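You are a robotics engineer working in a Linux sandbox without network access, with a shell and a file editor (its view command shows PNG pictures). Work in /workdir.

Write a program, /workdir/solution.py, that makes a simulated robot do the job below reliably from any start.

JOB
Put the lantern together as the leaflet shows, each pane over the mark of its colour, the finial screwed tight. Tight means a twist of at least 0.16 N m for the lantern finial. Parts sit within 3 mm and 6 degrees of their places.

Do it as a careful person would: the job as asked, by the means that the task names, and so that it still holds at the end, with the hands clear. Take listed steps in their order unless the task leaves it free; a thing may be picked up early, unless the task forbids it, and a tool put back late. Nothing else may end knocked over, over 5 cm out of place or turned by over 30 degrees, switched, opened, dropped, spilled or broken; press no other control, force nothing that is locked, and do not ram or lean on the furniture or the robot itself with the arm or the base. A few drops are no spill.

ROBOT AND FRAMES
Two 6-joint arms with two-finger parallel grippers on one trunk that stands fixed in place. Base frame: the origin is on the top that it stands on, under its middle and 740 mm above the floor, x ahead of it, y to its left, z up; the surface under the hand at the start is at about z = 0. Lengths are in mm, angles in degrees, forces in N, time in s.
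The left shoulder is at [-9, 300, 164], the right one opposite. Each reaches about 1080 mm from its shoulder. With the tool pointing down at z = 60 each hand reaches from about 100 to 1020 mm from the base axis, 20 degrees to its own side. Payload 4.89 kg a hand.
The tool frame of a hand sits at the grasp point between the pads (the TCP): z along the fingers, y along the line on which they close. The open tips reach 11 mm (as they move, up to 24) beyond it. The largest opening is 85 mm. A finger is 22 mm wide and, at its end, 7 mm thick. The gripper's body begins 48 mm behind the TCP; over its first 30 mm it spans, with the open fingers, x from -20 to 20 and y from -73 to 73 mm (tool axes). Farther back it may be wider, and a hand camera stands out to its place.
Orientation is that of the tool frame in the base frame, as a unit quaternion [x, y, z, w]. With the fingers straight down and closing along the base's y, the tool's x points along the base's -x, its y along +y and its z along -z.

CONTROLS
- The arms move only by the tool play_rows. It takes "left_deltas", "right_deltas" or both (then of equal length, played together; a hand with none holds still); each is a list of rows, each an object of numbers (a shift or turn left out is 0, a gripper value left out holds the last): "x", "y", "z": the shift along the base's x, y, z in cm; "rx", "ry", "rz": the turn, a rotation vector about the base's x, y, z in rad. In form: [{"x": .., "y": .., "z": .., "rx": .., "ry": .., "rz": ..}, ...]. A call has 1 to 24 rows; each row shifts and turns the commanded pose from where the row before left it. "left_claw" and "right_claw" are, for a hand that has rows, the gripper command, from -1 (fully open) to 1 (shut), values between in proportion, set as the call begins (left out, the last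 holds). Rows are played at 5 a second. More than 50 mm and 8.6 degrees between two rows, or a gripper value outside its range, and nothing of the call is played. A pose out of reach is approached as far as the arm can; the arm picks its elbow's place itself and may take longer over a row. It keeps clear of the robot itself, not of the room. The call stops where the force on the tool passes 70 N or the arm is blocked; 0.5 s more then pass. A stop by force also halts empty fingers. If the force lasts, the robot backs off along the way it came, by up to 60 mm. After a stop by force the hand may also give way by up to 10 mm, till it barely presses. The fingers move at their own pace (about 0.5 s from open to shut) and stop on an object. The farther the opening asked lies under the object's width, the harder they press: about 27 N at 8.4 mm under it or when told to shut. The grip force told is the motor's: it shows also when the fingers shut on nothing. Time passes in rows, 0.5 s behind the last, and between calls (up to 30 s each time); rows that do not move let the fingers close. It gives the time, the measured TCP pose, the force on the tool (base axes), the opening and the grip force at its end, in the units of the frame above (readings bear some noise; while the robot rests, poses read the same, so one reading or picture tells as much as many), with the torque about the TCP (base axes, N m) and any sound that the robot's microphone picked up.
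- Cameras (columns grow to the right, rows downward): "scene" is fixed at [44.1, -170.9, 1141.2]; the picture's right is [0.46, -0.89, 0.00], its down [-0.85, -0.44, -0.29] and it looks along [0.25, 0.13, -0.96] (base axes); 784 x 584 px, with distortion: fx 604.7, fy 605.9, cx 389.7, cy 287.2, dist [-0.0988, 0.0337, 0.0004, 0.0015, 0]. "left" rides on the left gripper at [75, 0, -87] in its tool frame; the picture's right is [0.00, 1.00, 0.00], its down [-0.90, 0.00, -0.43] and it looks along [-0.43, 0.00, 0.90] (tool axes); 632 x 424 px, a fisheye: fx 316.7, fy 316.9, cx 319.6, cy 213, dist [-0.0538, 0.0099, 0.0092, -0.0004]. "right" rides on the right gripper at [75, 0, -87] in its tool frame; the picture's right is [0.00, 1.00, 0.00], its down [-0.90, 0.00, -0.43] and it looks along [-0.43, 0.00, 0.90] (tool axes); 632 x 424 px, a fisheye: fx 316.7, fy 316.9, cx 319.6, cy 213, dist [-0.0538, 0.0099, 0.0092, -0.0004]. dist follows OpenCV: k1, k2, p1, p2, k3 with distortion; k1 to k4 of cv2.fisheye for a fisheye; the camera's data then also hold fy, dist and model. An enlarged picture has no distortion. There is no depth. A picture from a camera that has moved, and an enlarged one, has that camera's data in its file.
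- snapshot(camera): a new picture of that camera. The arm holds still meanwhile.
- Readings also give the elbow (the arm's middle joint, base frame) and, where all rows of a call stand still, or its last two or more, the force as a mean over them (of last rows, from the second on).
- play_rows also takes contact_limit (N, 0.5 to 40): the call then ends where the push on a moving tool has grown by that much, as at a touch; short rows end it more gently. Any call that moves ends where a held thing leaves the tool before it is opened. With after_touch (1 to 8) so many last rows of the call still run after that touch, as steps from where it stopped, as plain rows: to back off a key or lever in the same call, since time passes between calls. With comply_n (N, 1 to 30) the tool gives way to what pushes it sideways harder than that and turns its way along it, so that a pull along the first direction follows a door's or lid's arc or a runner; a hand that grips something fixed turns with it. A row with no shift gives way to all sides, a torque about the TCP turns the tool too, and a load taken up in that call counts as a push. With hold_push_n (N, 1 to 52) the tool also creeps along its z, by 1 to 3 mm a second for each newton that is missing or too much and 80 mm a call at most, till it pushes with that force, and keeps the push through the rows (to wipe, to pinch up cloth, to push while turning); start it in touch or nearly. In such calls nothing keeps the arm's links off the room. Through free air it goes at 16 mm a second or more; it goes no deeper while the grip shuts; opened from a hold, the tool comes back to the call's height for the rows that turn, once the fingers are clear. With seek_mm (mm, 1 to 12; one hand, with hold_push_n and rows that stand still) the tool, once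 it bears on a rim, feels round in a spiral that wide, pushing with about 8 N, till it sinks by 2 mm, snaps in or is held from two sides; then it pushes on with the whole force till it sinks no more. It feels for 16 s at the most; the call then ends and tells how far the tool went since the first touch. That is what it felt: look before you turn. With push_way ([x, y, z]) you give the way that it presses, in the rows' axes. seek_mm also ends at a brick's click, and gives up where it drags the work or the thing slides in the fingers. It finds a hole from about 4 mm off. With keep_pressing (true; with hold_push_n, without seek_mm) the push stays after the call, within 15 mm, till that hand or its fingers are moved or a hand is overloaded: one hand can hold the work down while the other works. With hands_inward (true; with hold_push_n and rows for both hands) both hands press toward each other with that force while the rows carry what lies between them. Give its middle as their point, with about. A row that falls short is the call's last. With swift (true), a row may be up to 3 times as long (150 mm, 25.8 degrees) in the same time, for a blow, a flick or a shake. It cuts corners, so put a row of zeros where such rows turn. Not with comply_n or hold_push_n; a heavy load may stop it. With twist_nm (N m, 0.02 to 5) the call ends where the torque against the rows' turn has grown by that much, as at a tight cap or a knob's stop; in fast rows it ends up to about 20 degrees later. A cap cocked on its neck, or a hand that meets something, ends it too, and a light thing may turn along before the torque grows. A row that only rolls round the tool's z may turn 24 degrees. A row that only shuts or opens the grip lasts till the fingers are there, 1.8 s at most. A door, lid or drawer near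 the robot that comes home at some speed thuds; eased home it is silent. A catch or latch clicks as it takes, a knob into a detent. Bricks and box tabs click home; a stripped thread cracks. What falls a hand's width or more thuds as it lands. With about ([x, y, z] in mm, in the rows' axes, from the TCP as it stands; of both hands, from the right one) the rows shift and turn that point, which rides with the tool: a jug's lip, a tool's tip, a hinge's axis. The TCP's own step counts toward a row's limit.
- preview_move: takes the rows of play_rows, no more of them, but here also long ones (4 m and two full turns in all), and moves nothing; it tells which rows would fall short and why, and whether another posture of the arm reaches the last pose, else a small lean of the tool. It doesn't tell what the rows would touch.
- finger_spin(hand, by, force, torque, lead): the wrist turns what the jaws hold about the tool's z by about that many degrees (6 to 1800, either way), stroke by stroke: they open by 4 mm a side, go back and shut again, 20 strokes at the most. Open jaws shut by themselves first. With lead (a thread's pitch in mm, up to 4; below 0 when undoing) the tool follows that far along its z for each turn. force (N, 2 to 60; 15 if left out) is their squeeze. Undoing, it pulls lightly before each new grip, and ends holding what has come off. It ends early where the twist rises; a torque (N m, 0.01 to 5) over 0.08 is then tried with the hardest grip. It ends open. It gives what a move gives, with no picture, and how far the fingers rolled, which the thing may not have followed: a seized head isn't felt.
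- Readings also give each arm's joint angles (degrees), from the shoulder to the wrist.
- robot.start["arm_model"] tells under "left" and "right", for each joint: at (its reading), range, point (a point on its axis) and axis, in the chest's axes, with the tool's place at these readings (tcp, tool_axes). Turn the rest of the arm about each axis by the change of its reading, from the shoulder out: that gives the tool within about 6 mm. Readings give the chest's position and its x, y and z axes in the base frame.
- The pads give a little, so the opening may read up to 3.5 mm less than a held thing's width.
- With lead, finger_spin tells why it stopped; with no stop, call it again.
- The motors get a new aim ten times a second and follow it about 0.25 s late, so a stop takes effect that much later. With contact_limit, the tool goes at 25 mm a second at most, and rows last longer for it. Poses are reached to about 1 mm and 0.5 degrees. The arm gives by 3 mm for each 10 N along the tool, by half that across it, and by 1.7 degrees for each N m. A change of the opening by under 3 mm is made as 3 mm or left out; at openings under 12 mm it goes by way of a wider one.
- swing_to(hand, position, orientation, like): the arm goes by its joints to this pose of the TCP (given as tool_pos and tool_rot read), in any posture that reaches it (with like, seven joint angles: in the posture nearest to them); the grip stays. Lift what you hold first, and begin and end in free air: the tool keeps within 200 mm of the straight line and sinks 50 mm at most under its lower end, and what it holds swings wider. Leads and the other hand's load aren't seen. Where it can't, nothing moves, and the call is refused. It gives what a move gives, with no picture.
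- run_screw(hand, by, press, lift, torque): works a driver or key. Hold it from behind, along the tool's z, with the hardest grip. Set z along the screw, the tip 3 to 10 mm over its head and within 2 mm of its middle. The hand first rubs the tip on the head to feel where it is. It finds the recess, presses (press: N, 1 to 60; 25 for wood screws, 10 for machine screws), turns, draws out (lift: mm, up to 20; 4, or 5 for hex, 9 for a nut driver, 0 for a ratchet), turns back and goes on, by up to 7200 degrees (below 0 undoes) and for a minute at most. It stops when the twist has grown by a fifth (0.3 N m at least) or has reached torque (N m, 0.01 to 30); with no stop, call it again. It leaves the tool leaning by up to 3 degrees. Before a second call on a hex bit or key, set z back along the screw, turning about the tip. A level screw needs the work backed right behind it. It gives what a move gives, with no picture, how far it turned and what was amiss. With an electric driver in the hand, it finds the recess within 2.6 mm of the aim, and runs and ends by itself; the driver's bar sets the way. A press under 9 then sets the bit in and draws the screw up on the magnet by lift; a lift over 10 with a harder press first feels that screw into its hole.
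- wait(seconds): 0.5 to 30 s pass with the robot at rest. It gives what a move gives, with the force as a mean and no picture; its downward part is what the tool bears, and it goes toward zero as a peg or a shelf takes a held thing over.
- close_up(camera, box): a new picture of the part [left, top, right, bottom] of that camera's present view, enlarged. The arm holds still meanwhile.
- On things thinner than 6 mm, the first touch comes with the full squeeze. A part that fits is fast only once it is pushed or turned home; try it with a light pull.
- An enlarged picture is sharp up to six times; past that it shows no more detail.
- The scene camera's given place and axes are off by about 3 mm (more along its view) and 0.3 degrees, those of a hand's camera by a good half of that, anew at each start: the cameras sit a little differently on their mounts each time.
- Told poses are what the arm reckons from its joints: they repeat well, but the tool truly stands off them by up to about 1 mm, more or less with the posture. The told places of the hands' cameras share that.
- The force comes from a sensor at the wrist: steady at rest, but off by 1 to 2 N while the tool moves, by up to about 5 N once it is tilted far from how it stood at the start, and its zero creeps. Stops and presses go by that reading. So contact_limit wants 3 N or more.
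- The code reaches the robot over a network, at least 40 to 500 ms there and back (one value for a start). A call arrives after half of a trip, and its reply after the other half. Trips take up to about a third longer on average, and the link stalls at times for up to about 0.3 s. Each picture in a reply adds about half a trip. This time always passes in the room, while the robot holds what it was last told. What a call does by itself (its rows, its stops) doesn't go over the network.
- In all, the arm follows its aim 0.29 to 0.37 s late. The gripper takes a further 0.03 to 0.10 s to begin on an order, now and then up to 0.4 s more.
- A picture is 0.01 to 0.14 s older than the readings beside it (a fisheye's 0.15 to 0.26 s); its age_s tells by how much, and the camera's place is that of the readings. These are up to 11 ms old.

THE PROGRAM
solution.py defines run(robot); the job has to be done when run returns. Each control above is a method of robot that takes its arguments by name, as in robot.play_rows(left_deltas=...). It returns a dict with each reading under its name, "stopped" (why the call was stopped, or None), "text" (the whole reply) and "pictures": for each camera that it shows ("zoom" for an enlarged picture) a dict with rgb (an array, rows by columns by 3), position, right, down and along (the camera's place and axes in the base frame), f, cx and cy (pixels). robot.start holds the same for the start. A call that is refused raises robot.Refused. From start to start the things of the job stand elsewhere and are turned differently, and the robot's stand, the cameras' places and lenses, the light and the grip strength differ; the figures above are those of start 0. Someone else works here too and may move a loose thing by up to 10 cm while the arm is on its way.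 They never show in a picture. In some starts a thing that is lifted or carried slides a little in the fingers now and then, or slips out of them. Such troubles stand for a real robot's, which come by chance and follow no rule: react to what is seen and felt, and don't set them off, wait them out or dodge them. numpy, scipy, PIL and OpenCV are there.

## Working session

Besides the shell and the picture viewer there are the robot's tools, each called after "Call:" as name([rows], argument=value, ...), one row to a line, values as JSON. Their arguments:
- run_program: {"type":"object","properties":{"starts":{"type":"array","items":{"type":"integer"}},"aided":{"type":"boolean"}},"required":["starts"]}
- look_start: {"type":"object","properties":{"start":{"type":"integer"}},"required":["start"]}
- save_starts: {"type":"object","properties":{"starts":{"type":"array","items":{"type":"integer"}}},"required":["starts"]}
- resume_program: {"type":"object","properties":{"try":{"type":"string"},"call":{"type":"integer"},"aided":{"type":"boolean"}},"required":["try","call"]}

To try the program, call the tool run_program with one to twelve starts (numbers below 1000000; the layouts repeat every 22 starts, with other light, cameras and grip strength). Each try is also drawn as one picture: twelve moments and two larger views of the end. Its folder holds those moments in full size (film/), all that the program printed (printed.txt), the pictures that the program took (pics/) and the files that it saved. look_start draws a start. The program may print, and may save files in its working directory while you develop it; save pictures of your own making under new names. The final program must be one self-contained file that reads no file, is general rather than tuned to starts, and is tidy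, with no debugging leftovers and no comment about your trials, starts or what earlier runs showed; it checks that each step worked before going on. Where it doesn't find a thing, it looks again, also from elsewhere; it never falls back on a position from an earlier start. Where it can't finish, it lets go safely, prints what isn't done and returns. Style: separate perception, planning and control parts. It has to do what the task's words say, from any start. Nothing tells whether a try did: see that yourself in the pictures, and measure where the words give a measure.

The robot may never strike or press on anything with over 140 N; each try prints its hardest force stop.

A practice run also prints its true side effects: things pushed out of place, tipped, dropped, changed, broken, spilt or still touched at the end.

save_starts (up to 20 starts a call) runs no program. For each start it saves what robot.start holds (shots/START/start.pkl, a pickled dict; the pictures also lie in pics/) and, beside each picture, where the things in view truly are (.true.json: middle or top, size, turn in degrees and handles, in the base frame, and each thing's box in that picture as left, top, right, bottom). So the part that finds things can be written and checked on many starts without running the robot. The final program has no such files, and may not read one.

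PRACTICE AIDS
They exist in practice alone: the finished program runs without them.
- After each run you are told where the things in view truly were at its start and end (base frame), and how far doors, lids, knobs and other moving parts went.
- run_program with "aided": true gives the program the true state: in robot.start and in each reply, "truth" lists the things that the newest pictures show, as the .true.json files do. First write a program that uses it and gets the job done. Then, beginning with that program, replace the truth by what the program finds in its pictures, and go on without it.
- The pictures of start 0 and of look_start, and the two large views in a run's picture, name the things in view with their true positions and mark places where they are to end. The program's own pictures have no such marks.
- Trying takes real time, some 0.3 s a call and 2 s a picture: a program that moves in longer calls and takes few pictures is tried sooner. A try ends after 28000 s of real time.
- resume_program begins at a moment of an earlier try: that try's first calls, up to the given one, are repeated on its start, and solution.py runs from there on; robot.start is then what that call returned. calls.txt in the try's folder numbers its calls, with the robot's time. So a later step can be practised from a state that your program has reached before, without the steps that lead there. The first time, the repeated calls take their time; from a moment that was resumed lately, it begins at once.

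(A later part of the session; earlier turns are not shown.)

View /workdir/runs/050_start425/film.png

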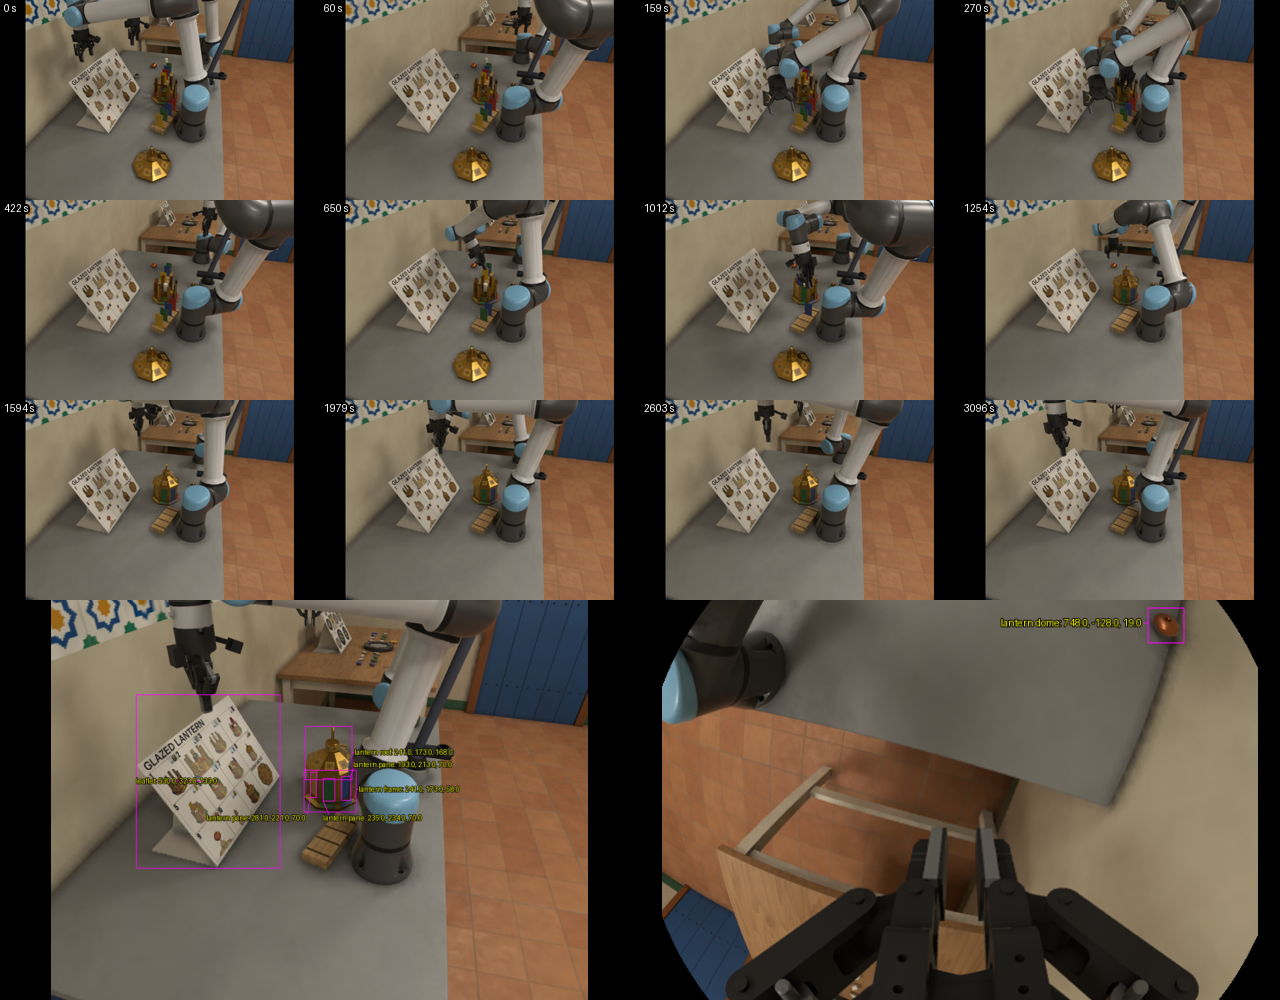

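```bash
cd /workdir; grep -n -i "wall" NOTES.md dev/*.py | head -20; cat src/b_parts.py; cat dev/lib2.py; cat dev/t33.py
```

```text
# ============================================================================ the parts

PANE_COLOURS = ("red", "yellow", "green", "blue")    # the leaflet's order
MARK_COLOURS = ("green", "blue", "red", "yellow") * 2    # anticlockwise from the frame's x axis
HERE = shift()


@dataclass(eq=False)
class Kind:
    """A kind of thing, in its own frame: the origin under its middle, z up as it is fitted."""
    name: str
    size: tuple    # width, height
    edges: Edges
    paint: dict    # colour: points that show it
    solids: Solids
    core: Solids = field(default_factory=Solids)    # what hides its own edges
    period: float = 0.0    # the turn about z after which it looks the same; 0 for turned parts
    rests: tuple = ((0, 0),)    # its pitch and its spin where it rests by itself, the usual way first
    tumbles: tuple = tuple((pitch, 0) for pitch in range(0, 181, 18))    # the same after a fall, against things
    blur: float = 0.35    # how far off its edges may show
    tint: float = np.inf    # how far below its top it shows its colour from above

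    def resting(self, pitch, spin):
        """Its pose on the table with its middle over the origin, spun about its axis and tipped over."""
        tipped = turn("y", pitch) @ turn("z", spin) @ shift(z=-self.size[1] / 2)
        return shift(z=-carry(tipped, self.edges.points)[:, 2].min() if pitch else self.size[1] / 2) @ tipped

    def stances(self, poses):
        """The poses with their middles over the origin, each turned all round in steps small enough for a search."""
        step = min(10.0, 700 / max(self.size)) if self.period != 360 else 5.0
        return np.array([turn("z", yaw) @ shift(*-self.middle(pose)[:2]) @ pose for pose in poses
                         for yaw in np.arange(0, 360 if 5 < lean(pose) < 175 else self.period or 1, step)])

    def alike(self, pose):
        """The poses in which it rests and looks just as it does in this one."""
        if not self.period and 8 < lean(pose) < 172:
            return (shift(*pose[:3, 3]) @ turn("z", heading(pose, 2)) @ turn("y", lean(pose)))[None]
        ends = [HERE, shift(z=self.size[1]) @ turn("y", 180)] if self in PANES.values() else [HERE]
        return np.array([pose @ end @ turn("z", yaw) for end in ends for yaw in np.arange(0, 360, self.period or 15)])

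    def nearest_alike(self, pose, wanted):
        poses = self.alike(pose)
        return poses[angle_between(poses, wanted).argmin()]

    def middle(self, pose):
        return carry(pose, [(0, 0, self.size[1] / 2)])[0]


def inside(radius, low, high):
    """Points spread through an upright cylinder."""
    around = np.radians(np.arange(0, 360, 60))
    return np.array([(radius * np.cos(a + z), radius * np.sin(a + z), z)
                     for z in np.linspace(low, high, 4) for a in around])


def disc(along, across):
    around = np.radians(np.arange(0, 360, 15))
    return Edges.marking(np.stack([along * np.cos(around), across * np.sin(around), 0 * around], -1))


def rectangle(x, y, spacing=1.5):
    return Edges.marking([(x[0], y[0], 0), (x[1], y[0], 0), (x[1], y[1], 0), (x[0], y[1], 0)], spacing)


def stack(*tiers):
    """Upright cylinders, each given by its radius and its top."""
    return together(Solids.cylinder(HERE, radius, (0, top)) for radius, top in tiers)


def frame_kind():
    posts = eightfold(together(Solids.box(HERE, (57, 67), lips, (24, 116)) for lips in ((16, 27), (-27, -16))))
    spots = spread((41, 51), (-9, 0, 9), [24])
    paint = {colour: np.vstack([carry(turn("z", 45 * k + half), spots) for half in (0, 180)])
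             for k, colour in enumerate(MARK_COLOURS[:4])}
    marks = eightfold(rectangle((37, 55), (-15, 15)).at(shift(z=24)))
    return Kind("frame", (160, 116), marks, paint, posts + stack((84, 23), (22.8, 33)), posts, 180)


def roof_kind():
    dots = eightfold(disc(1.95, 2.5).at(shift(52.7, 0, 27.7) @ turn("y", 35.4)))
    edges = Edges.lathe([(72.8, 13.2), (20.7, 50.2)], 8) + dots * 2 + Edges.lathe([(20, 52), (20, 75)])
    paint = np.vstack([inside(30, 15, 40), inside(58, 12, 16)])
    return Kind("roof", (150, 121), edges, {"brass": paint},
                stack((79, 25), (61, 38), (41, 50), (20, 75), (4, 121)), stack((19, 74)), 45,
                tumbles=((0, 0), *itertools.product((12, 24), (0, 15, 30))))


def leaflet_kind():
    sheet, across = shift(0, -96.3, 0) @ turn("x", 60.5), (-217, 217)
    paint = carry(sheet, spread(np.linspace(-200, 200, 11), np.linspace(10, 295, 8), [0]))
    solids = (Solids.box(sheet, across, (0, 308), (-4, 6)) + Solids.box(HERE, across, (50, 102), (0, 270))
              + Solids.box(HERE, across, (-25, 50), (0, 125)))
    edges = rectangle((-210.7, 210.7), (0, 305), 8).at(sheet)
    return Kind("leaflet", (420, 265), edges, {"paper": paint}, solids, period=360)


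def rack_kind():
    bars = together(rectangle((-34, 34), bar) for bar in ((-92, -75), (-69, -27), (-21, 21), (27, 69), (75, 92)))
    paint = spread((-28, 0, 28), (-84, -58, -38, -10, 10, 38, 58, 84), [28])
    return Kind("rack", (184, 28), bars.at(shift(z=28)), {"wood": paint},
                Solids.box(HERE, (-34, 34), (-92, 92), (0, 28)), period=180)


def pane_kind(colour):
    edges = Edges.block(20, 2, 91)
    across = np.abs(edges.vectors[:, 1]) > 0
    return Kind(f"{colour} pane", (40, 91), edges[~across] + edges[across] * 5,
                {colour: spread((-19.5, -15, -5, 5, 15, 19.5), [0], (0, 0.5, 11, 28, 45, 63, 80, 90.5, 91))},
                Solids.box(HERE, (-20, 20), (-2, 2), (0, 91)), period=180, rests=((0, 0), (90, 0), (90, 90)),
                tumbles=((0, 0), *itertools.product((45, 70, 90), (0, 45, 70, 90, 110, 135))), tint=13)


def dome_kind():
    radii = (12.5, 18.3, 22.2, 24.6, 25.6, 25.7, 24.8, 22.8, 20.0, 16.9, 13.6, 10.0)
    skin = Edges.lathe(zip(radii, np.linspace(0, 34, len(radii))))
    holes = disc(4.55, 4.55).at(shift(z=34)) + disc(5.8, 5.8).at(turn("y", 180))
    return Kind("dome", (50, 34), skin[~skin.sharp] + holes * 3, {"copper": inside(13, 8, 22)},
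                stack((25.5, 24), (17, 34)), rests=((0, 0), (70, 0), (180, 0)), blur=0.7)


FRAME, ROOF, LEAFLET, RACK, DOME = frame_kind(), roof_kind(), leaflet_kind(), rack_kind(), dome_kind()
PANES = {colour: pane_kind(colour) for colour in PANE_COLOURS}
CUP = Kind("cup", (36, 30), Edges.lathe([(17, 0), (18, 1), (18, 30), (14.8, 30)]), {"grey": inside(10, 8, 28)},
           stack((18, 30)), rests=((0, 0), (90, 0), (180, 0)))
CANDLE = Kind("candle", (26, 71), Edges.lathe([(12, 0), (13, 1), (13, 68), (3, 71), (0.7, 71), (0.7, 75)]),
              {"wax": inside(7, 20, 66)}, stack((13, 70)), Solids.cylinder(HERE, 12, (1, 67)), rests=((0, 0), (90, 0)))
FINIAL = Kind("finial", (26, 39.5), Edges.lathe([(12.4, 0), (13, 1.2), (13, 16), (6, 21.5), (8, 28.5), (0.3, 39.5)]),
              {"brass": np.vstack([inside(6, 4, 13), inside(2, 20, 30)])}, stack((13, 18), (8, 39.5)),
              Solids.cylinder(HERE, 12, (1, 16)) + Solids.cylinder(HERE, 5, (16, 31)),
              rests=((90, 0), (0, 0), (116, 0)))
RACK_SLOTS = np.array([shift(0, y, 12) for y in (-72, -24, 24, 72)])
STEPS = [CUP, CANDLE, *(PANES[colour] for colour in PANE_COLOURS for _ in range(2)), ROOF, DOME, FINIAL]


@dataclass
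class Handling:
    """How a part is held, and where it belongs."""
    pinch: float    # the height at which the pads take it
    width: float    # its width there
    base: Kind    # what it is fitted to
    seat: float    # its height on that
    guide: float    # how far above that it enters its guide
    tilt: float    # how far the hand may lean when fitting it
    slant: float = 50.0    # how far it may lean elsewhere


HANDLING = {CUP: Handling(23, 36, FRAME, 24, 10, 15), CANDLE: Handling(54, 26, FRAME, 29.5, 24.5, 30),
            ROOF: Handling(66, 40, FRAME, 107, 9, 30), DOME: Handling(14, 49, ROOF, 75, 46, 30, 60),
            FINIAL: Handling(12, 26, ROOF, 108.7, 4.8, 0), FRAME: Handling(27, 0, None, 0, 0, 0),
            **dict.fromkeys(PANES.values(), Handling(81, 4, FRAME, 24, 92, 15))}
GROOVE_APOTHEM, SLOT_DEPTH = 62.0, 16.0
THREAD_PITCH, THREAD_LENGTH = 1.25, 7.5
UNDER_ROOF = Solids.cylinder(HERE, 66, (-HANDLING[ROOF].seat, 0))


def by_edges(kind, grip):
    """Whether a grip, the tool's pose in the part's frame, has a pane by its long edges."""
    return kind in PANES.values() and abs(grip[0, 1]) > 0.7


def span(kind, grip):
    """How wide a part is between the pads."""
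    return kind.size[0] if by_edges(kind, grip) else HANDLING[kind].width


@dataclass(eq=False)
class Thing:
    kind: Kind
    pose: np.ndarray
    carrier: "Thing" = None    # the frame or the rack that it is in
    votes: collections.Counter = field(default_factory=collections.Counter)    # for a pane, what it has looked like

    @property
    def fitted(self):
        return self.carrier is not None and self.carrier.kind is FRAME

    def solids(self):
        closed = self.kind is ROOF and self.fitted
        return (self.kind.solids + UNDER_ROOF if closed else self.kind.solids).at(self.pose)

    def middle(self):
        return self.kind.middle(self.pose)
exec(open('/workdir/dev/lib.py').read())
LAY=json.load(open('/workdir/dev/layouts.json'))
KN={'frame':FRAME,'roof':ROOF,'holder':RACK,'leaflet':LEAFLET,'cup':CUP,'candle':CANDLE,'dome':DOME,'finial':FINIAL,'pane':PANES['red']}
def layout(s):
    L=[list(t) for t in LAY[str(s%22)]]
    if s%22==1 and not any(t[0]=='dome' for t in L): L.append(['dome',[38,-544,17],0])
    out=[]
    for n,c,y in L:
        if n=='holder' or any(t.kind is KN[n] and np.hypot(*(t.middle()[:2]-c[:2]))<20 for t in out): continue
        P=shift(c[0],c[1],12 if n=='pane' else 0)@turn('z',y)
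        if n=='finial': P=P@FINIAL.resting(90,0)
        out.append(Thing(KN[n],P))
    panes=[t for t in out if t.kind is KN['pane']]; fr=[t for t in out if t.kind is FRAME][0]
    for sg in (-1,1):
        g=sorted([p for p in panes if (p.pose[1,3]-fr.pose[1,3])*sg>0],key=lambda p:p.pose[1,3])
        assert len(g)==4,(s,len(g))
        out.append(Thing(RACK,shift(*np.mean([p.pose[:2,3] for p in g],0),0)@turn('z',heading(g[0].pose))))
        for p,c in zip(g[::int(sg)],('red','blue','green','yellow') if sg>0 else ('yellow','red','blue','green')): p.kind=PANES[c]
    return out

def room_at(run,n=None):
    D=dumps(run); d=D[n or max(D)]; R=Room(pickle.load(open('/workdir/shots/0/start.pkl','rb')))
    R.things=[Thing(KINDS[nm],p) for nm,p,_ in d['things']]
    fr=R.all_of(FRAME)[0]
    for t,(_,_,f) in zip(R.things,d['things']):
        if f: t.carrier=fr
        elif t.kind in PANES.values(): t.carrier=min(R.all_of(RACK),key=lambda r:distance(r.pose,t.pose))
    R.outline_table(); return R
exec(open('/workdir/dev/lib2.py').read())
start=pickle.load(open('/workdir/shots/0/start.pkl','rb'))
for s in map(int,sys.argv[1:]):
    R=Room(start); R.things=layout(s); t0=time.time()
    for t in R.things:
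        if t.kind in PANES.values(): t.carrier=min(R.all_of(RACK),key=lambda r:distance(r.pose,t.pose))
    R.outline_table(); post={sd:R.arms[sd].posture(-20,380,380) for sd in SIDES}; out=[]
    if plan:=Planner(R,post).frame_drag():
        out.append(f'drag {plan[0].side} {plan[1][:2,3].round()} yaw{heading(plan[0].grip):.0f}'); fr=R.all_of(FRAME)[0]; R.relocate(fr,plan[1]@fr.pose)
    for kind in STEPS:
        txt=[]
        for _ in range(4):
            mv=Planner(R,post).first_move(R.loose(kind))
            if not mv: txt.append('NONE'); break
            thing,h=mv; R.take(h.side,thing,h.grip); post[h.side]=h.postures[-1]
            n=Planner(R,post).next_hold()
            if not n: txt.append('NOPUT'); R.let_go(h.pose); break
            txt.append(f"{h.side[0]}{180-lean(h.grip):.0f}"); R.let_go(n.pose,n.place.carrier); post[h.side]=R.arms[h.side].posture(-20,380,380)
            if n.place.final: break
        out.append(kind.name[:3]+':'+'>'.join(txt))
    print(s,' '.join(out),f'{time.time()-t0:.0f}s',flush=True)
```

```bash
cd /workdir; cat dev/lib.py; cat src/d_eyes.py src/e_arm.py
```

```text
import sys,glob,json,pickle,time
sys.path.insert(0,'/workdir/dev')
for f in sorted(glob.glob('/workdir/src/[a-z]_*.py')): exec(compile(open(f).read(),f,'exec'))
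from PIL import Image
from cam import save,grid
def pic(f):
    if f.endswith('.pkl'):
        d=pickle.load(open(f,'rb')); return d['pic']
    p=json.load(open(f[:-4]+'.json')); p['rgb']=np.array(Image.open(f).convert('RGB')); return p
def draw(view,rgb,kind,pose,col=(0,255,0),screen=None,r=3,im=None):
    im=rgb.copy() if im is None else im
    t=Trace(view,kind,pose,screen or Solids(),320)
    off=view.edge_offsets(t.pixels,t.normals,4) if len(t.pixels) else []
    for (u,v),o in zip(t.pixels,off): cv2.circle(im,(int(round(u*4)),int(round(v*4))),r,col if abs(o)<2 else (255,0,255),-1,cv2.LINE_AA,2)
    return im
KINDS={k.name:k for k in [FRAME,ROOF,LEAFLET,RACK,DOME,CUP,CANDLE,FINIAL,*PANES.values()]}
def dumps(run):
    run=glob.glob(f'/workdir/runs/{run}')[0] if not run.startswith(('/','runs')) else run
    files=[f for f in sorted(glob.glob(f'{run}/pics/*.png'),key=lambda f:int(f.split('/')[-1].split('_')[0])) if '/000_' not in f]
    out={}
    with open(f'{run}/dump.pkl','rb') as f:
        for file in files or [None]*9999:
            try: d=pickle.load(f)
            except Exception: break
            d['file']=file; out[d['n']]=d
    return out
def picfile(run,n): return dumps(run)[n]['file']
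def mkview(d):
    p=pic(d['file']); c=inverse(Camera(p).pose)@d['pose']; v=View(d['side'],p,c if np.abs(c-HERE).max()>1e-4 else None,d['grey'],d['balls']); v.rgb=p['rgb']; return v


# ============================================================================ perception: finding and measuring

def grounded(pose):
    """An upright pose that is off the table by no more than a camera's error, put right on it."""
    return shift(z=-pose[2, 3]) @ pose if lean(pose) < 3 and abs(pose[2, 3]) < 9 else pose


class Eyes:
    """The hand cameras, used from where the hands stand."""

    def __init__(self, robot, hands, room):
        self.robot, self.hands, self.room = robot, hands, room
        self.lenses = robot.start["pictures"]
        self.mounts = {side: inverse(hands.pose(side)) @ Camera(self.lenses[side]).pose for side in SIDES}
        self.corrections = {}    # from where a camera is told to be to where it is
        self.greys = {}

    def _view(self, side, picture):
        balls = [np.column_stack(arm.balls(self.hands.joints(name), hand_outline(self.hands.opening(name))))
                 for name, arm in self.room.arms.items()]
        return View(side, picture, self.corrections.get(side), self.greys[side], np.vstack(balls))

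    def wide(self, side):
        picture = self.robot.snapshot(camera=side)["pictures"][side]
        if side not in self.greys:
            self.greys[side] = table_grey(picture)
        return self._view(side, picture)

    def close(self, side, point, size):
        """An enlarged view that spans the size (mm) about a point."""
        camera = Camera(self.lenses[side])
        camera.pose = self.hands.pose(side) @ self.mounts[side]
        sharpest = 53 * max(unit(point - camera.eye) @ camera.pose[:3, 2], 0.5)
        half = np.clip(size / 2 * camera.scale(point), sharpest, 200)
        centre = np.clip(camera.project(point), half, camera.size - 1 - half)
        box = [int(edge) for edge in (*(centre - half), *(centre + half))]
        return self._view(side, self.robot.close_up(camera=side, box=box)["pictures"]["zoom"])

    def screen(self, without=()):
        """What may stand in front of a thing."""
        screen, load = self.room.obstacles(without), self.room.load
        return screen + load.thing.kind.solids.at(self.hands.pose(load.side) @ inverse(load.grip)) if load else screen

    @staticmethod
    def _clearest(views, kind, screen, fallen=False):
        found = [(clearness, view, point) for view in views for clearness, point in hints(view, kind, screen, fallen)]
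        return [(view, point) for _, view, point in sorted(found, key=lambda hint: -hint[0])[:3]]

    def discover(self, views, kind, pose, without=()):
        """A sure fit of a kind that rests as in the pose where no other thing is known, from wide views; or None."""
        screen, patch = self.screen(without), PATCHES[kind]
        for view, point in self._clearest(views, kind, screen):
            if kind is not LEAFLET:
                view = self.close(view.side, point, max(kind.size) + 2 * patch.radius)
            fit = search(view, kind, shift(*point[:2]) @ kind.stances([grounded(pose)]), patch.radius, screen)
            if fit.support > patch.support and min(fit.paint, fit.share) > 0.5 and screen.distance(fit.middle) > 5:
                return fit
        return None

    def _best_new(self, fits):
        """The best of the fits that lie in plain sight and apart from the known things, or None."""
        def new(fit):
            twins = (np.linalg.norm(twin.middle() - fit.middle) for twin in self.room.all_of(fit.kind))
            return self.screen().distance(fit.middle) > 0 and min(twins, default=np.inf) > 15

        sure = [fit for fit in fits if fit.good and fit.share > 0.5 and new(fit)]
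        return max(sure, key=lambda fit: fit.merit, default=None)

    def glimpse(self, views, kind):
        """A first fit of a fallen part, from wide views; or None."""
        screen, radius = self.screen(), PATCHES[kind].radius
        size = max(kind.size) + 2 * radius
        return self._best_new(search_fallen([self.close(view.side, point, size)], kind, point, radius, screen)
                              for view, point in self._clearest(views, kind, screen, fallen=True))

    def study(self, views, kind, point):
        """A sure fit of a fallen part near a point, from close views from several sides; or None."""
        orders = [views[k:] + views[:k] for k in range(len(views))]
        return self._best_new(search_fallen(order, kind, point, 16, self.screen()) for order in orders)

    def measure(self, side, thing, radius=12.0):
        """Fits a known thing anew, whichever way it has turned."""
        kind, pose, middle, screen = thing.kind, grounded(thing.pose), thing.middle(), self.screen([thing])
        view = self.close(side, middle, 1.2 * max(kind.size) + 2 * radius)
        fit = refine([view], kind, pose, shift(*middle), (3, 3, 0.3, 0, 0, 3), screen)
        if fit.support > 0.85:
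            return replace(fit, paint=1.0)    # the edges tell that it has stayed, even if glare hides its colours
        toppled = [kind.resting(pitch, spin) for pitch, spin in kind.rests
                   if abs(pitch - lean(pose)) > 10 and not thing.fitted]
        moved = search(view, kind, shift(*middle[:2]) @ kind.stances([pose, *toppled]), radius, screen)
        return fit if fit.good and fit.support > moved.support - 0.1 * (lean(pose) > 8) else moved

    def read_rack(self, view, rack):
        """Notes which pane stands in each slot that the view shows."""
        for slot in rack.pose @ RACK_SLOTS:
            pane = self.room.pane_in(slot)
            fit = read_slot(view, slot, self.screen([pane]))
            if fit.support > (0.35 if pane else 0.55) and fit.paint > 0.2:
                if pane is None:
                    self.room.things.append(pane := Thing(fit.kind, slot, rack))
                pane.votes[fit.kind] += fit.paint * fit.share
                pane.kind = pane.votes.most_common(1)[0][0]
                face_on, along = abs(unit(view.eye - pane.middle()) @ slot[:3, 1]), (inverse(slot) @ fit.pose)[0, 3]
                if fit.share > 0.5 and face_on > 0.12 and distance(slot @ shift(along), pane.pose) > 1.5:
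                    pane.pose = slot @ shift(along)
            elif pane and fit.share > 0.5:
                self.room.things.remove(pane)

    def in_hand(self):
        """Fits the held part, which may have slid and swung between the pads."""
        load = self.room.load
        kind, tool = load.thing.kind, self.hands.pose(load.side)
        pose, pinch = tool @ inverse(load.grip), tool @ shift(z=finger_reach(load.width) - 10)
        view = self.close(load.side, kind.middle(pose), 1.6 * max(kind.size) + 20)
        swing = 0.3 if kind is DOME else 3.0    # a ball's swing does not show
        spreads = (1.5, 0.7, 4, 0.7, swing, 3 if kind is ROOF else 1)
        turned = [pinch @ turn("y", swung * swing) @ inverse(pinch) @ pose for swung in (0, -1.7, 1.7)]
        turned += [pose @ turn("z", rolled) for rolled in (-5, 5, -10, 10, -15, 15) if kind is ROOF]    # round neck
        fits = [refine([view], kind, shift(z=-slid) @ guess, pinch, spreads, Solids(), 2)
                for slid in range(-3, 22, 3) for guess in turned]
        return max(fits, key=lambda fit: fit.support - 0.02 * angle_between(fit.pose, pose))

    def confirm(self, side, thing):
        """Fits a part where it should be in the lantern."""
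        view = self.close(side, thing.middle(), 1.3 * max(thing.kind.size) + 10)
        spreads = (1.5, 1.5, 2, 1.5, 1.5, 2)
        return refine([view], thing.kind, thing.pose, shift(*thing.middle()), spreads, self.screen([thing]), 2.5)


# ============================================================================ planning: the arms

FINGERS_DOWN = np.diag([-1.0, 1.0, -1.0, 1.0])
FULL_OPENING = 85.0
HAND_CAMERA = (75.0, 0.0, -87.0)


def finger_reach(opening):
    """How far the finger tips reach beyond the TCP."""
    return np.sqrt(57.5 ** 2 - (opening / 2 - 5.5) ** 2) - 33.0


def hand_balls(opening):
    """Balls (x, y, z, radius) in the tool frame that fill the hand."""
    tip, pad = finger_reach(opening), opening / 2
    balls = [(0, 0, z, 42) for z in (-285, -242, -200, -160)]
    balls += [(0, 0, -122, 39), (83, 0, -101, 22), (55, 0, -118, 12), (-42, 0, -103, 27), (0, 0, -70, 24)]
    for side in (-1, 1):
        balls += [(x, side * (pad + 3.5), tip - 4, 4) for x in (-7, 7)]
        balls += [(x, side * (pad + 6), tip - z, 7) for x in (-4.5, 4.5) for z in (13, 24, 35)]
        balls += [(0, side * (pad + 16), tip - 50, 16), (0, side * (pad / 2 + 35), -58, 16), (0, side * 55, -80, 17)]
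    return np.array(balls, float)


def hand_outline(opening):
    """Balls that cover the whole hand in the pictures of its camera."""
    links = [(x, side * y, z, radius) for side in (-1, 1) for x, y, z, radius in (
        (6, opening / 2 + 12, finger_reach(opening) - 49, 17), (8, opening / 4 + 42, -64, 13),
        (8, opening / 4 + 12, -56, 17), (8, 20, -73, 20))]
    return np.vstack([hand_balls(opening), links])


class Arm:
    """Closed-form kinematics of one arm, elbow up, and the balls that fill its links."""

    UPPER, FORE, OFFSET, WRIST, TOOL = 425.0, 392.0, 134.0, 100.0, 242.0

    def __init__(self, model, chest):
        self.base = np.array(model["point"][0]) + chest
        self.side = np.sign(self.base[1])
        self.limits = np.delete(np.array(model["range"]), 2, axis=0)

    def _plane(self, first_joint):
        bearing = np.radians(-self.side * first_joint)
        ahead = np.stack([np.cos(bearing), np.sin(bearing), 0 * bearing], -1)
        return ahead, self.side * np.cross(ahead, UP)

    def joints(self, poses):
        """The joint angles for tool poses; NaN where a pose is out of reach."""
        tool_x, tool_z = poses[..., :3, 0], poses[..., :3, 2]
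        wrist = poses[..., :3, 3] - self.TOOL * tool_z - self.base
        with np.errstate(invalid="ignore"):
            out = np.sqrt(wrist[..., 0] ** 2 + wrist[..., 1] ** 2 - self.OFFSET ** 2)
            pan = -self.side * np.arctan2(wrist[..., 1], wrist[..., 0]) - np.arctan2(self.OFFSET, out)
            ahead, inward = self._plane(np.degrees(pan))
            link = unit(self.side * np.cross(inward, tool_z))
            link_out, link_up = (link * ahead).sum(-1), link[..., 2]
            r, z = out - self.WRIST * link_out, wrist[..., 2] - self.WRIST * link_up
            elbow = np.arccos((r * r + z * z - self.UPPER ** 2 - self.FORE ** 2) / (2 * self.UPPER * self.FORE))
            lift = np.arctan2(r, z) - np.arctan2(self.FORE * np.sin(elbow), self.UPPER + self.FORE * np.cos(elbow))
            pitch = lift + elbow + np.arctan2(link_up, link_out)
            swing = np.arccos(np.clip((tool_z * inward).sum(-1), -1.0, 1.0))
            roll = np.arctan2(self.side * (tool_x * np.cross(tool_z, link)).sum(-1), -(tool_x * link).sum(-1))
        middle = self.limits.mean(1)
        return wrap(np.degrees(np.stack([pan, lift, elbow, pitch, swing, roll], -1)) - middle) + middle

    def _chain(self, joints):
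        ahead, inward = self._plane(joints[..., 0])
        _, lift, elbow, pitch, swing, roll = np.moveaxis(np.radians(joints), -1, 0)[..., None]
        upper = self.UPPER * (np.sin(lift) * ahead + np.cos(lift) * UP)
        fore = self.FORE * (np.sin(lift + elbow) * ahead + np.cos(lift + elbow) * UP)
        link = np.cos(pitch - lift - elbow) * ahead + np.sin(pitch - lift - elbow) * UP
        tool_z = np.cos(swing) * inward + np.sin(swing) * self.side * np.cross(link, inward)
        tool_x = -np.cos(roll) * link + np.sin(roll) * self.side * np.cross(tool_z, link)
        poses = np.zeros(joints.shape[:-1] + (4, 4))
        poses[..., :3, :3] = np.stack([tool_x, np.cross(tool_z, tool_x), tool_z], -1)
        poses[..., :3, 3] = self.base + upper + fore + self.OFFSET * inward + self.WRIST * link + self.TOOL * tool_z
        poses[..., 3, 3] = 1.0
        return poses, np.stack([upper, fore, inward, link], -2)

    def poses(self, joints):
        return self._chain(joints)[0]

    def posture(self, pan, out, height):
        """Fingers down, that far out and high, with the first joint at pan and the last at zero."""
        joints = self.joints(shift(self.base[0] + out, self.base[1] - self.side * self.OFFSET, height) @ FINGERS_DOWN)
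        return np.r_[pan, joints[1:]]

    @staticmethod
    def strain(joints):
        """How near the elbow and the wrist are to the ends of their ranges."""
        return ((joints[..., [2, 4, 5]] - (84, 90, 0)) ** 2 / np.square((72, 68, 171))) ** 3 @ np.ones(3)

    # Shares of the upper arm and forearm, mm inward, mm along the wrist link, radius, berth given to things.
    LINK_BALLS = np.array(
        [(0, 0, w, 0, r, 0) for w, r in ((0, 60), (45, 60), (90, 62), (134, 86), (158, 62))]
        + [(s, 0, 138, 0, 54, 25) for s in np.linspace(0.15, 0.88, 7)]
        + [(1, 0, w, 0, 60, 25) for w in (0, 60, 120, 182)]
        + [(1, s, 7, 0, 42, 32) for s in np.linspace(0.15, 1, 7)]
        + [(1, 1, w, 0, 43, 12) for w in (-10, 35, 80)]
        + [(1, 1, 134, a, 43, 12) for a in (-15, 40)], float)

    def balls(self, joints, hand):
        """Centres and radii of the balls of the links, then of the given balls of the hand."""
        poses, vectors = self._chain(joints)
        centres = np.concatenate([self.base + self.LINK_BALLS[:, :4] @ vectors, carry(poses, hand[:, :3])], -2)
        return centres, np.r_[self.LINK_BALLS[:, 4], hand[:, 3]]
```

```bash
cd /workdir; cp -r src src_050; cat dev/log.py | head -120; cat dev/exp13.py; sed -n 425,485p runs/050_start425/calls.txt | cut -c1-100 | awk 'NR%4==0'
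```

```text
# ---- development logging (not part of the final program)
import time as _time
_LOG = open("log.txt", "w", buffering=1)
_ST = {"truth": None, "n": 0, "pic": 0, "t0": _time.time()}
_NAMES = {"cup": "candle cup", "rack": "pane holder", "leaflet": "leaflet"}


def _log(*a):
    print(f"[{_ST['n']}]", *a, file=_LOG)


def _r(v, n=1):
    return np.round(np.asarray(v, float), n).tolist()


def _true(kind, point):
    name = _NAMES.get(kind.name, "lantern " + kind.name.split()[-1])
    c = [t for t in _ST["truth"] or [] if t["name"] == name]
    return min(c, key=lambda t: np.linalg.norm(np.array(t["centre"]) - point), default=None)


def _fit(f):
    if f is None:
        return "None"
    m = f.kind.middle(f.pose)
    s = f"{f.kind.name} {_r(m)} yaw{heading(f.pose, 2 if 45 < lean(f.pose) < 135 else 0):.1f} lean{lean(f.pose):.1f} s{f.support:.2f} p{f.paint:.2f} v{f.share:.2f} m{f.merit:.0f} {'GOOD' if f.good else 'bad'} pic{getattr(f.view, 'n', '')}"
    t = _true(f.kind, m)
    if t:
        c = carry(f.pose, [(0, 0, {"candle": 35.5}.get(f.kind.name, f.kind.size[1] / 2))])[0]
        s += f" err{_r(c - t['centre'])} T(yaw{t['yaw']:.0f} tilt{t['tilt']})"
    return s


class _Robot:
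    def __init__(self, robot):
        self._robot, self.start, self.Refused = robot, robot.start, robot.Refused

    def __getattr__(self, name):
        def call(**k):
            out = getattr(self._robot, name)(**k)
            _ST["n"] += 1
            _ST["truth"] = out.get("truth") or _ST["truth"]
            if out.get("stopped") and "as much as was asked" not in out["stopped"] or out.get("sound"):
                _log("  STOP", name, out.get("stopped"), out.get("sound"))
            return out
        return call


def _wrap(owner, name, after):
    inner = owner[name] if isinstance(owner, dict) else getattr(owner, name)

    def outer(*a, **k):
        try:
            out = inner(*a, **k)
        except Exception as e:
            _log(f"  !{name} {type(e).__name__} {e}")
            if not isinstance(e, (Setback, Stuck)):
                import traceback
                _log(traceback.format_exc())
            raise
        text = after(out, *a, **k)
        if text:
            _log(text)
        return out
    owner.__setitem__(name, outer) if isinstance(owner, dict) else setattr(owner, name, outer)


import pickle as _pickle
_DUMP = open("dump.pkl", "wb")


def _dump(**k):
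    _pickle.dump(dict(n=_ST["n"], truth=_ST["truth"], **k), _DUMP)
    _DUMP.flush()


def _tag(view, eyes, side, picture):
    view.n = _ST["n"]
    load = eyes.room.load
    _dump(side=side, pose=view.pose.copy(), grey=eyes.greys[side], balls=view.balls, tool=eyes.hands.pose(side),
          things=[(t.kind.name, t.pose.copy(), t.fitted) for t in eyes.room.things], opening=eyes.hands.opening(side),
          load=load and (load.side, load.thing.kind.name, load.grip, eyes.hands.pose(load.side)))


def _hand(out, eyes):
    load = eyes.room.load
    d = untwist(inverse(eyes.hands.pose(load.side) @ inverse(load.grip)) @ out.pose)
    return f"  in_hand d{_r(d)} " + _fit(out)


_wrap(Eyes, "_view", _tag)
_wrap(globals(), "search", lambda f, *a, **k: "  search " + _fit(f))
_wrap(globals(), "search_fallen", lambda f, v, *a, **k: f"  fallen{len(v)} " + _fit(f))
_wrap(globals(), "read_slot", lambda f, *a, **k: "    slot " + _fit(f))
_wrap(globals(), "calibration", lambda o, *a: f"calibration {_r(untwist(o[0]), 2)} {_r(o[1][:3, 3])}")
_wrap(Eyes, "in_hand", _hand)
_wrap(Eyes, "confirm", lambda f, e, s, t: f"  confirm d{_r(f.kind.middle(f.pose) - t.middle())} " + _fit(f))
_wrap(Mover, "try_to_go", lambda o, m, side, goal, *a, **k: None if o else f"  NO WAY {side} {_r(goal, 0)} from {_r(m.hands.joints(side), 0)} other {_r(m.hands.joints(other(side)), 0)}")
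_wrap(Mover, "feel", lambda o, m, side, goal, *a: f"    feel {side} touched={o} off{_r(m.hands.pose(side)[:3, 3] - goal[:3, 3])} F{m.hands.reading[side + '_force']}")
_wrap(Mover, "sink", lambda o, m, side, goal, *a: f"  sink h{o:.1f} {m.room.load.thing.kind.name}")
_wrap(Eyes, "measure", lambda f, *a, **k: "  measure " + _fit(f))
_wrap(Mover, "slide", lambda o, m, side, goal, *a: f"  slide off{_r(m.hands.pose(side)[:3, 3] - goal[:3, 3])} {angle_between(m.hands.pose(side), goal):.2f}" if distance(m.hands.pose(side), goal) > 0.45 else None)
_wrap(Hands, "grip", lambda o, h, side, w: f"  grip {w} -> {o}")
_wrap(Hands, "spin", lambda o, h, side, *a: f"  spin {o} z{h.pose(side)[2, 3]} rolled {h.reading.get('fingers rolled')} T{h.reading[side + '_ft_torque']} {h.reading['stopped']}")
_wrap(Planner, "first_move", lambda o, *a: f"PICK {o[0].kind.name} {o[1].side} at {_r(o[0].middle(), 0)} tilt{180 - lean(o[1].grip):.0f}{'E' if by_edges(o[0].kind, o[1].grip) else ''} cost{o[1].cost:.0f} q{_r(o[1].postures[0], 0)} t={_time.time() - _ST['t0']:.0f}" if o else "PICK none")
_wrap(Planner, "clearing_move", lambda o, *a: f"CLEAR {o[0].kind.name} {o[1].side} at {_r(o[0].middle(), 0)} tilt{180 - lean(o[1].grip):.0f}{'E' if by_edges(o[0].kind, o[1].grip) else ''} cost{o[1].cost:.0f}" if o else "CLEAR none")
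_wrap(Planner, "next_hold", lambda o, *a, **k: f"PUT final={o.place.final} {_r(o.pose[:3, 3], 0)} lean{lean(o.pose):.0f} cost{o.cost:.0f} q{_r(o.postures[0], 0)}" if o else "PUT none")
_wrap(Planner, "_first_drag", lambda o, p, t, *a: f"DRAG {t.kind.name} {o[0].side} {_r(t.middle(), 0)} by {_r(o[1][:2, 3], 0)} tilt{180 - lean(o[0].pose @ o[0].grip):.0f}" if o else "DRAG none")
_wrap(Mover, "wipe", lambda o, m, side, goal: f"  wipe off{_r(m.hands.pose(side)[:3, 3] - goal[:3, 3])} F{m.hands.reading[side + '_force']}")
_wrap(Mover, "withdraw", lambda *a: None)
for _name in ("_choose", "_take", "_place", "fit", "put_away", "make_room"):
    _wrap(Fitter, _name, lambda *a: None)
_wrap(Scout, "survey", lambda o, s: "SURVEY " + "; ".join(f"{t.kind.name} {_r(t.middle()[:2], 0)}" for t in s.room.things))
_plain_run = run


def run(robot):
    _plain_run(_Robot(robot))


# ---- experiment: roof, dome and finial are once taken too high, as if they had slid down to a thinner place
def run(robot):
    robot = _Robot(robot)
    hands, room = Hands(robot), Room(robot.start)
    mover = Mover(hands, room)
    eyes = Eyes(robot, hands, room)
    scout = Scout(eyes, mover, room)
    fitter = Fitter(scout, mover, room)
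    scout.survey()
    fitter.make_room()
    plain_take = Fitter._take
    rng = np.random.default_rng(int(abs(robot.start["left_tool_pos"][0]) * 10))
    todo = {ROOF: rng.uniform(22, 55), FINIAL: rng.uniform(16, 22), DOME: rng.uniform(19, 22)}

    def take(self, thing, hold):
        if thing.kind not in todo or lean(thing.pose) > 10:
            return plain_take(self, thing, hold)
        side = hold.side
        pose = self._approach(thing, hold, hold.opening)
        up = todo.pop(thing.kind)
        _log(f"HIGH {thing.kind.name} by {up:.0f}")
        with self.mover.reaching(side, hold.lift @ pose @ hold.grip):
            self.mover.feel(side, shift(z=up) @ pose @ hold.grip)
            self.hands.grip(side, 0)
            self.room.take(side, thing, hold.grip)

    Fitter._take = take
    for kind in (ROOF, DOME, FINIAL):
        try:
            fitter.fit(kind)
            _log(f"DONE {kind.name}")
        except Stuck as e:
            _log(f"FAILED {kind.name} {e}")
            print(f"FAILED {kind.name} {e}")
            fitter.put_away()
    mover.withdraw()
    _log(f"END t={_time.time() - _ST['t0']:.0f}")
428 1264.8 s play_rows
432 1277.7 s play_rows
436 1286.1 s close_up
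440 1304.2 s play_rows
444 1317.3 s play_rows
448 1343.5 s snapshot
452 1359.3 s play_rows
456 1371.4 s play_rows
460 1379.4 s close_up
464 1402.7 s close_up
468 1418.2 s close_up
472 1430.4 s play_rows
476 1471.0 s play_rows
480 1483.1 s close_up
484 1510.8 s close_up
```

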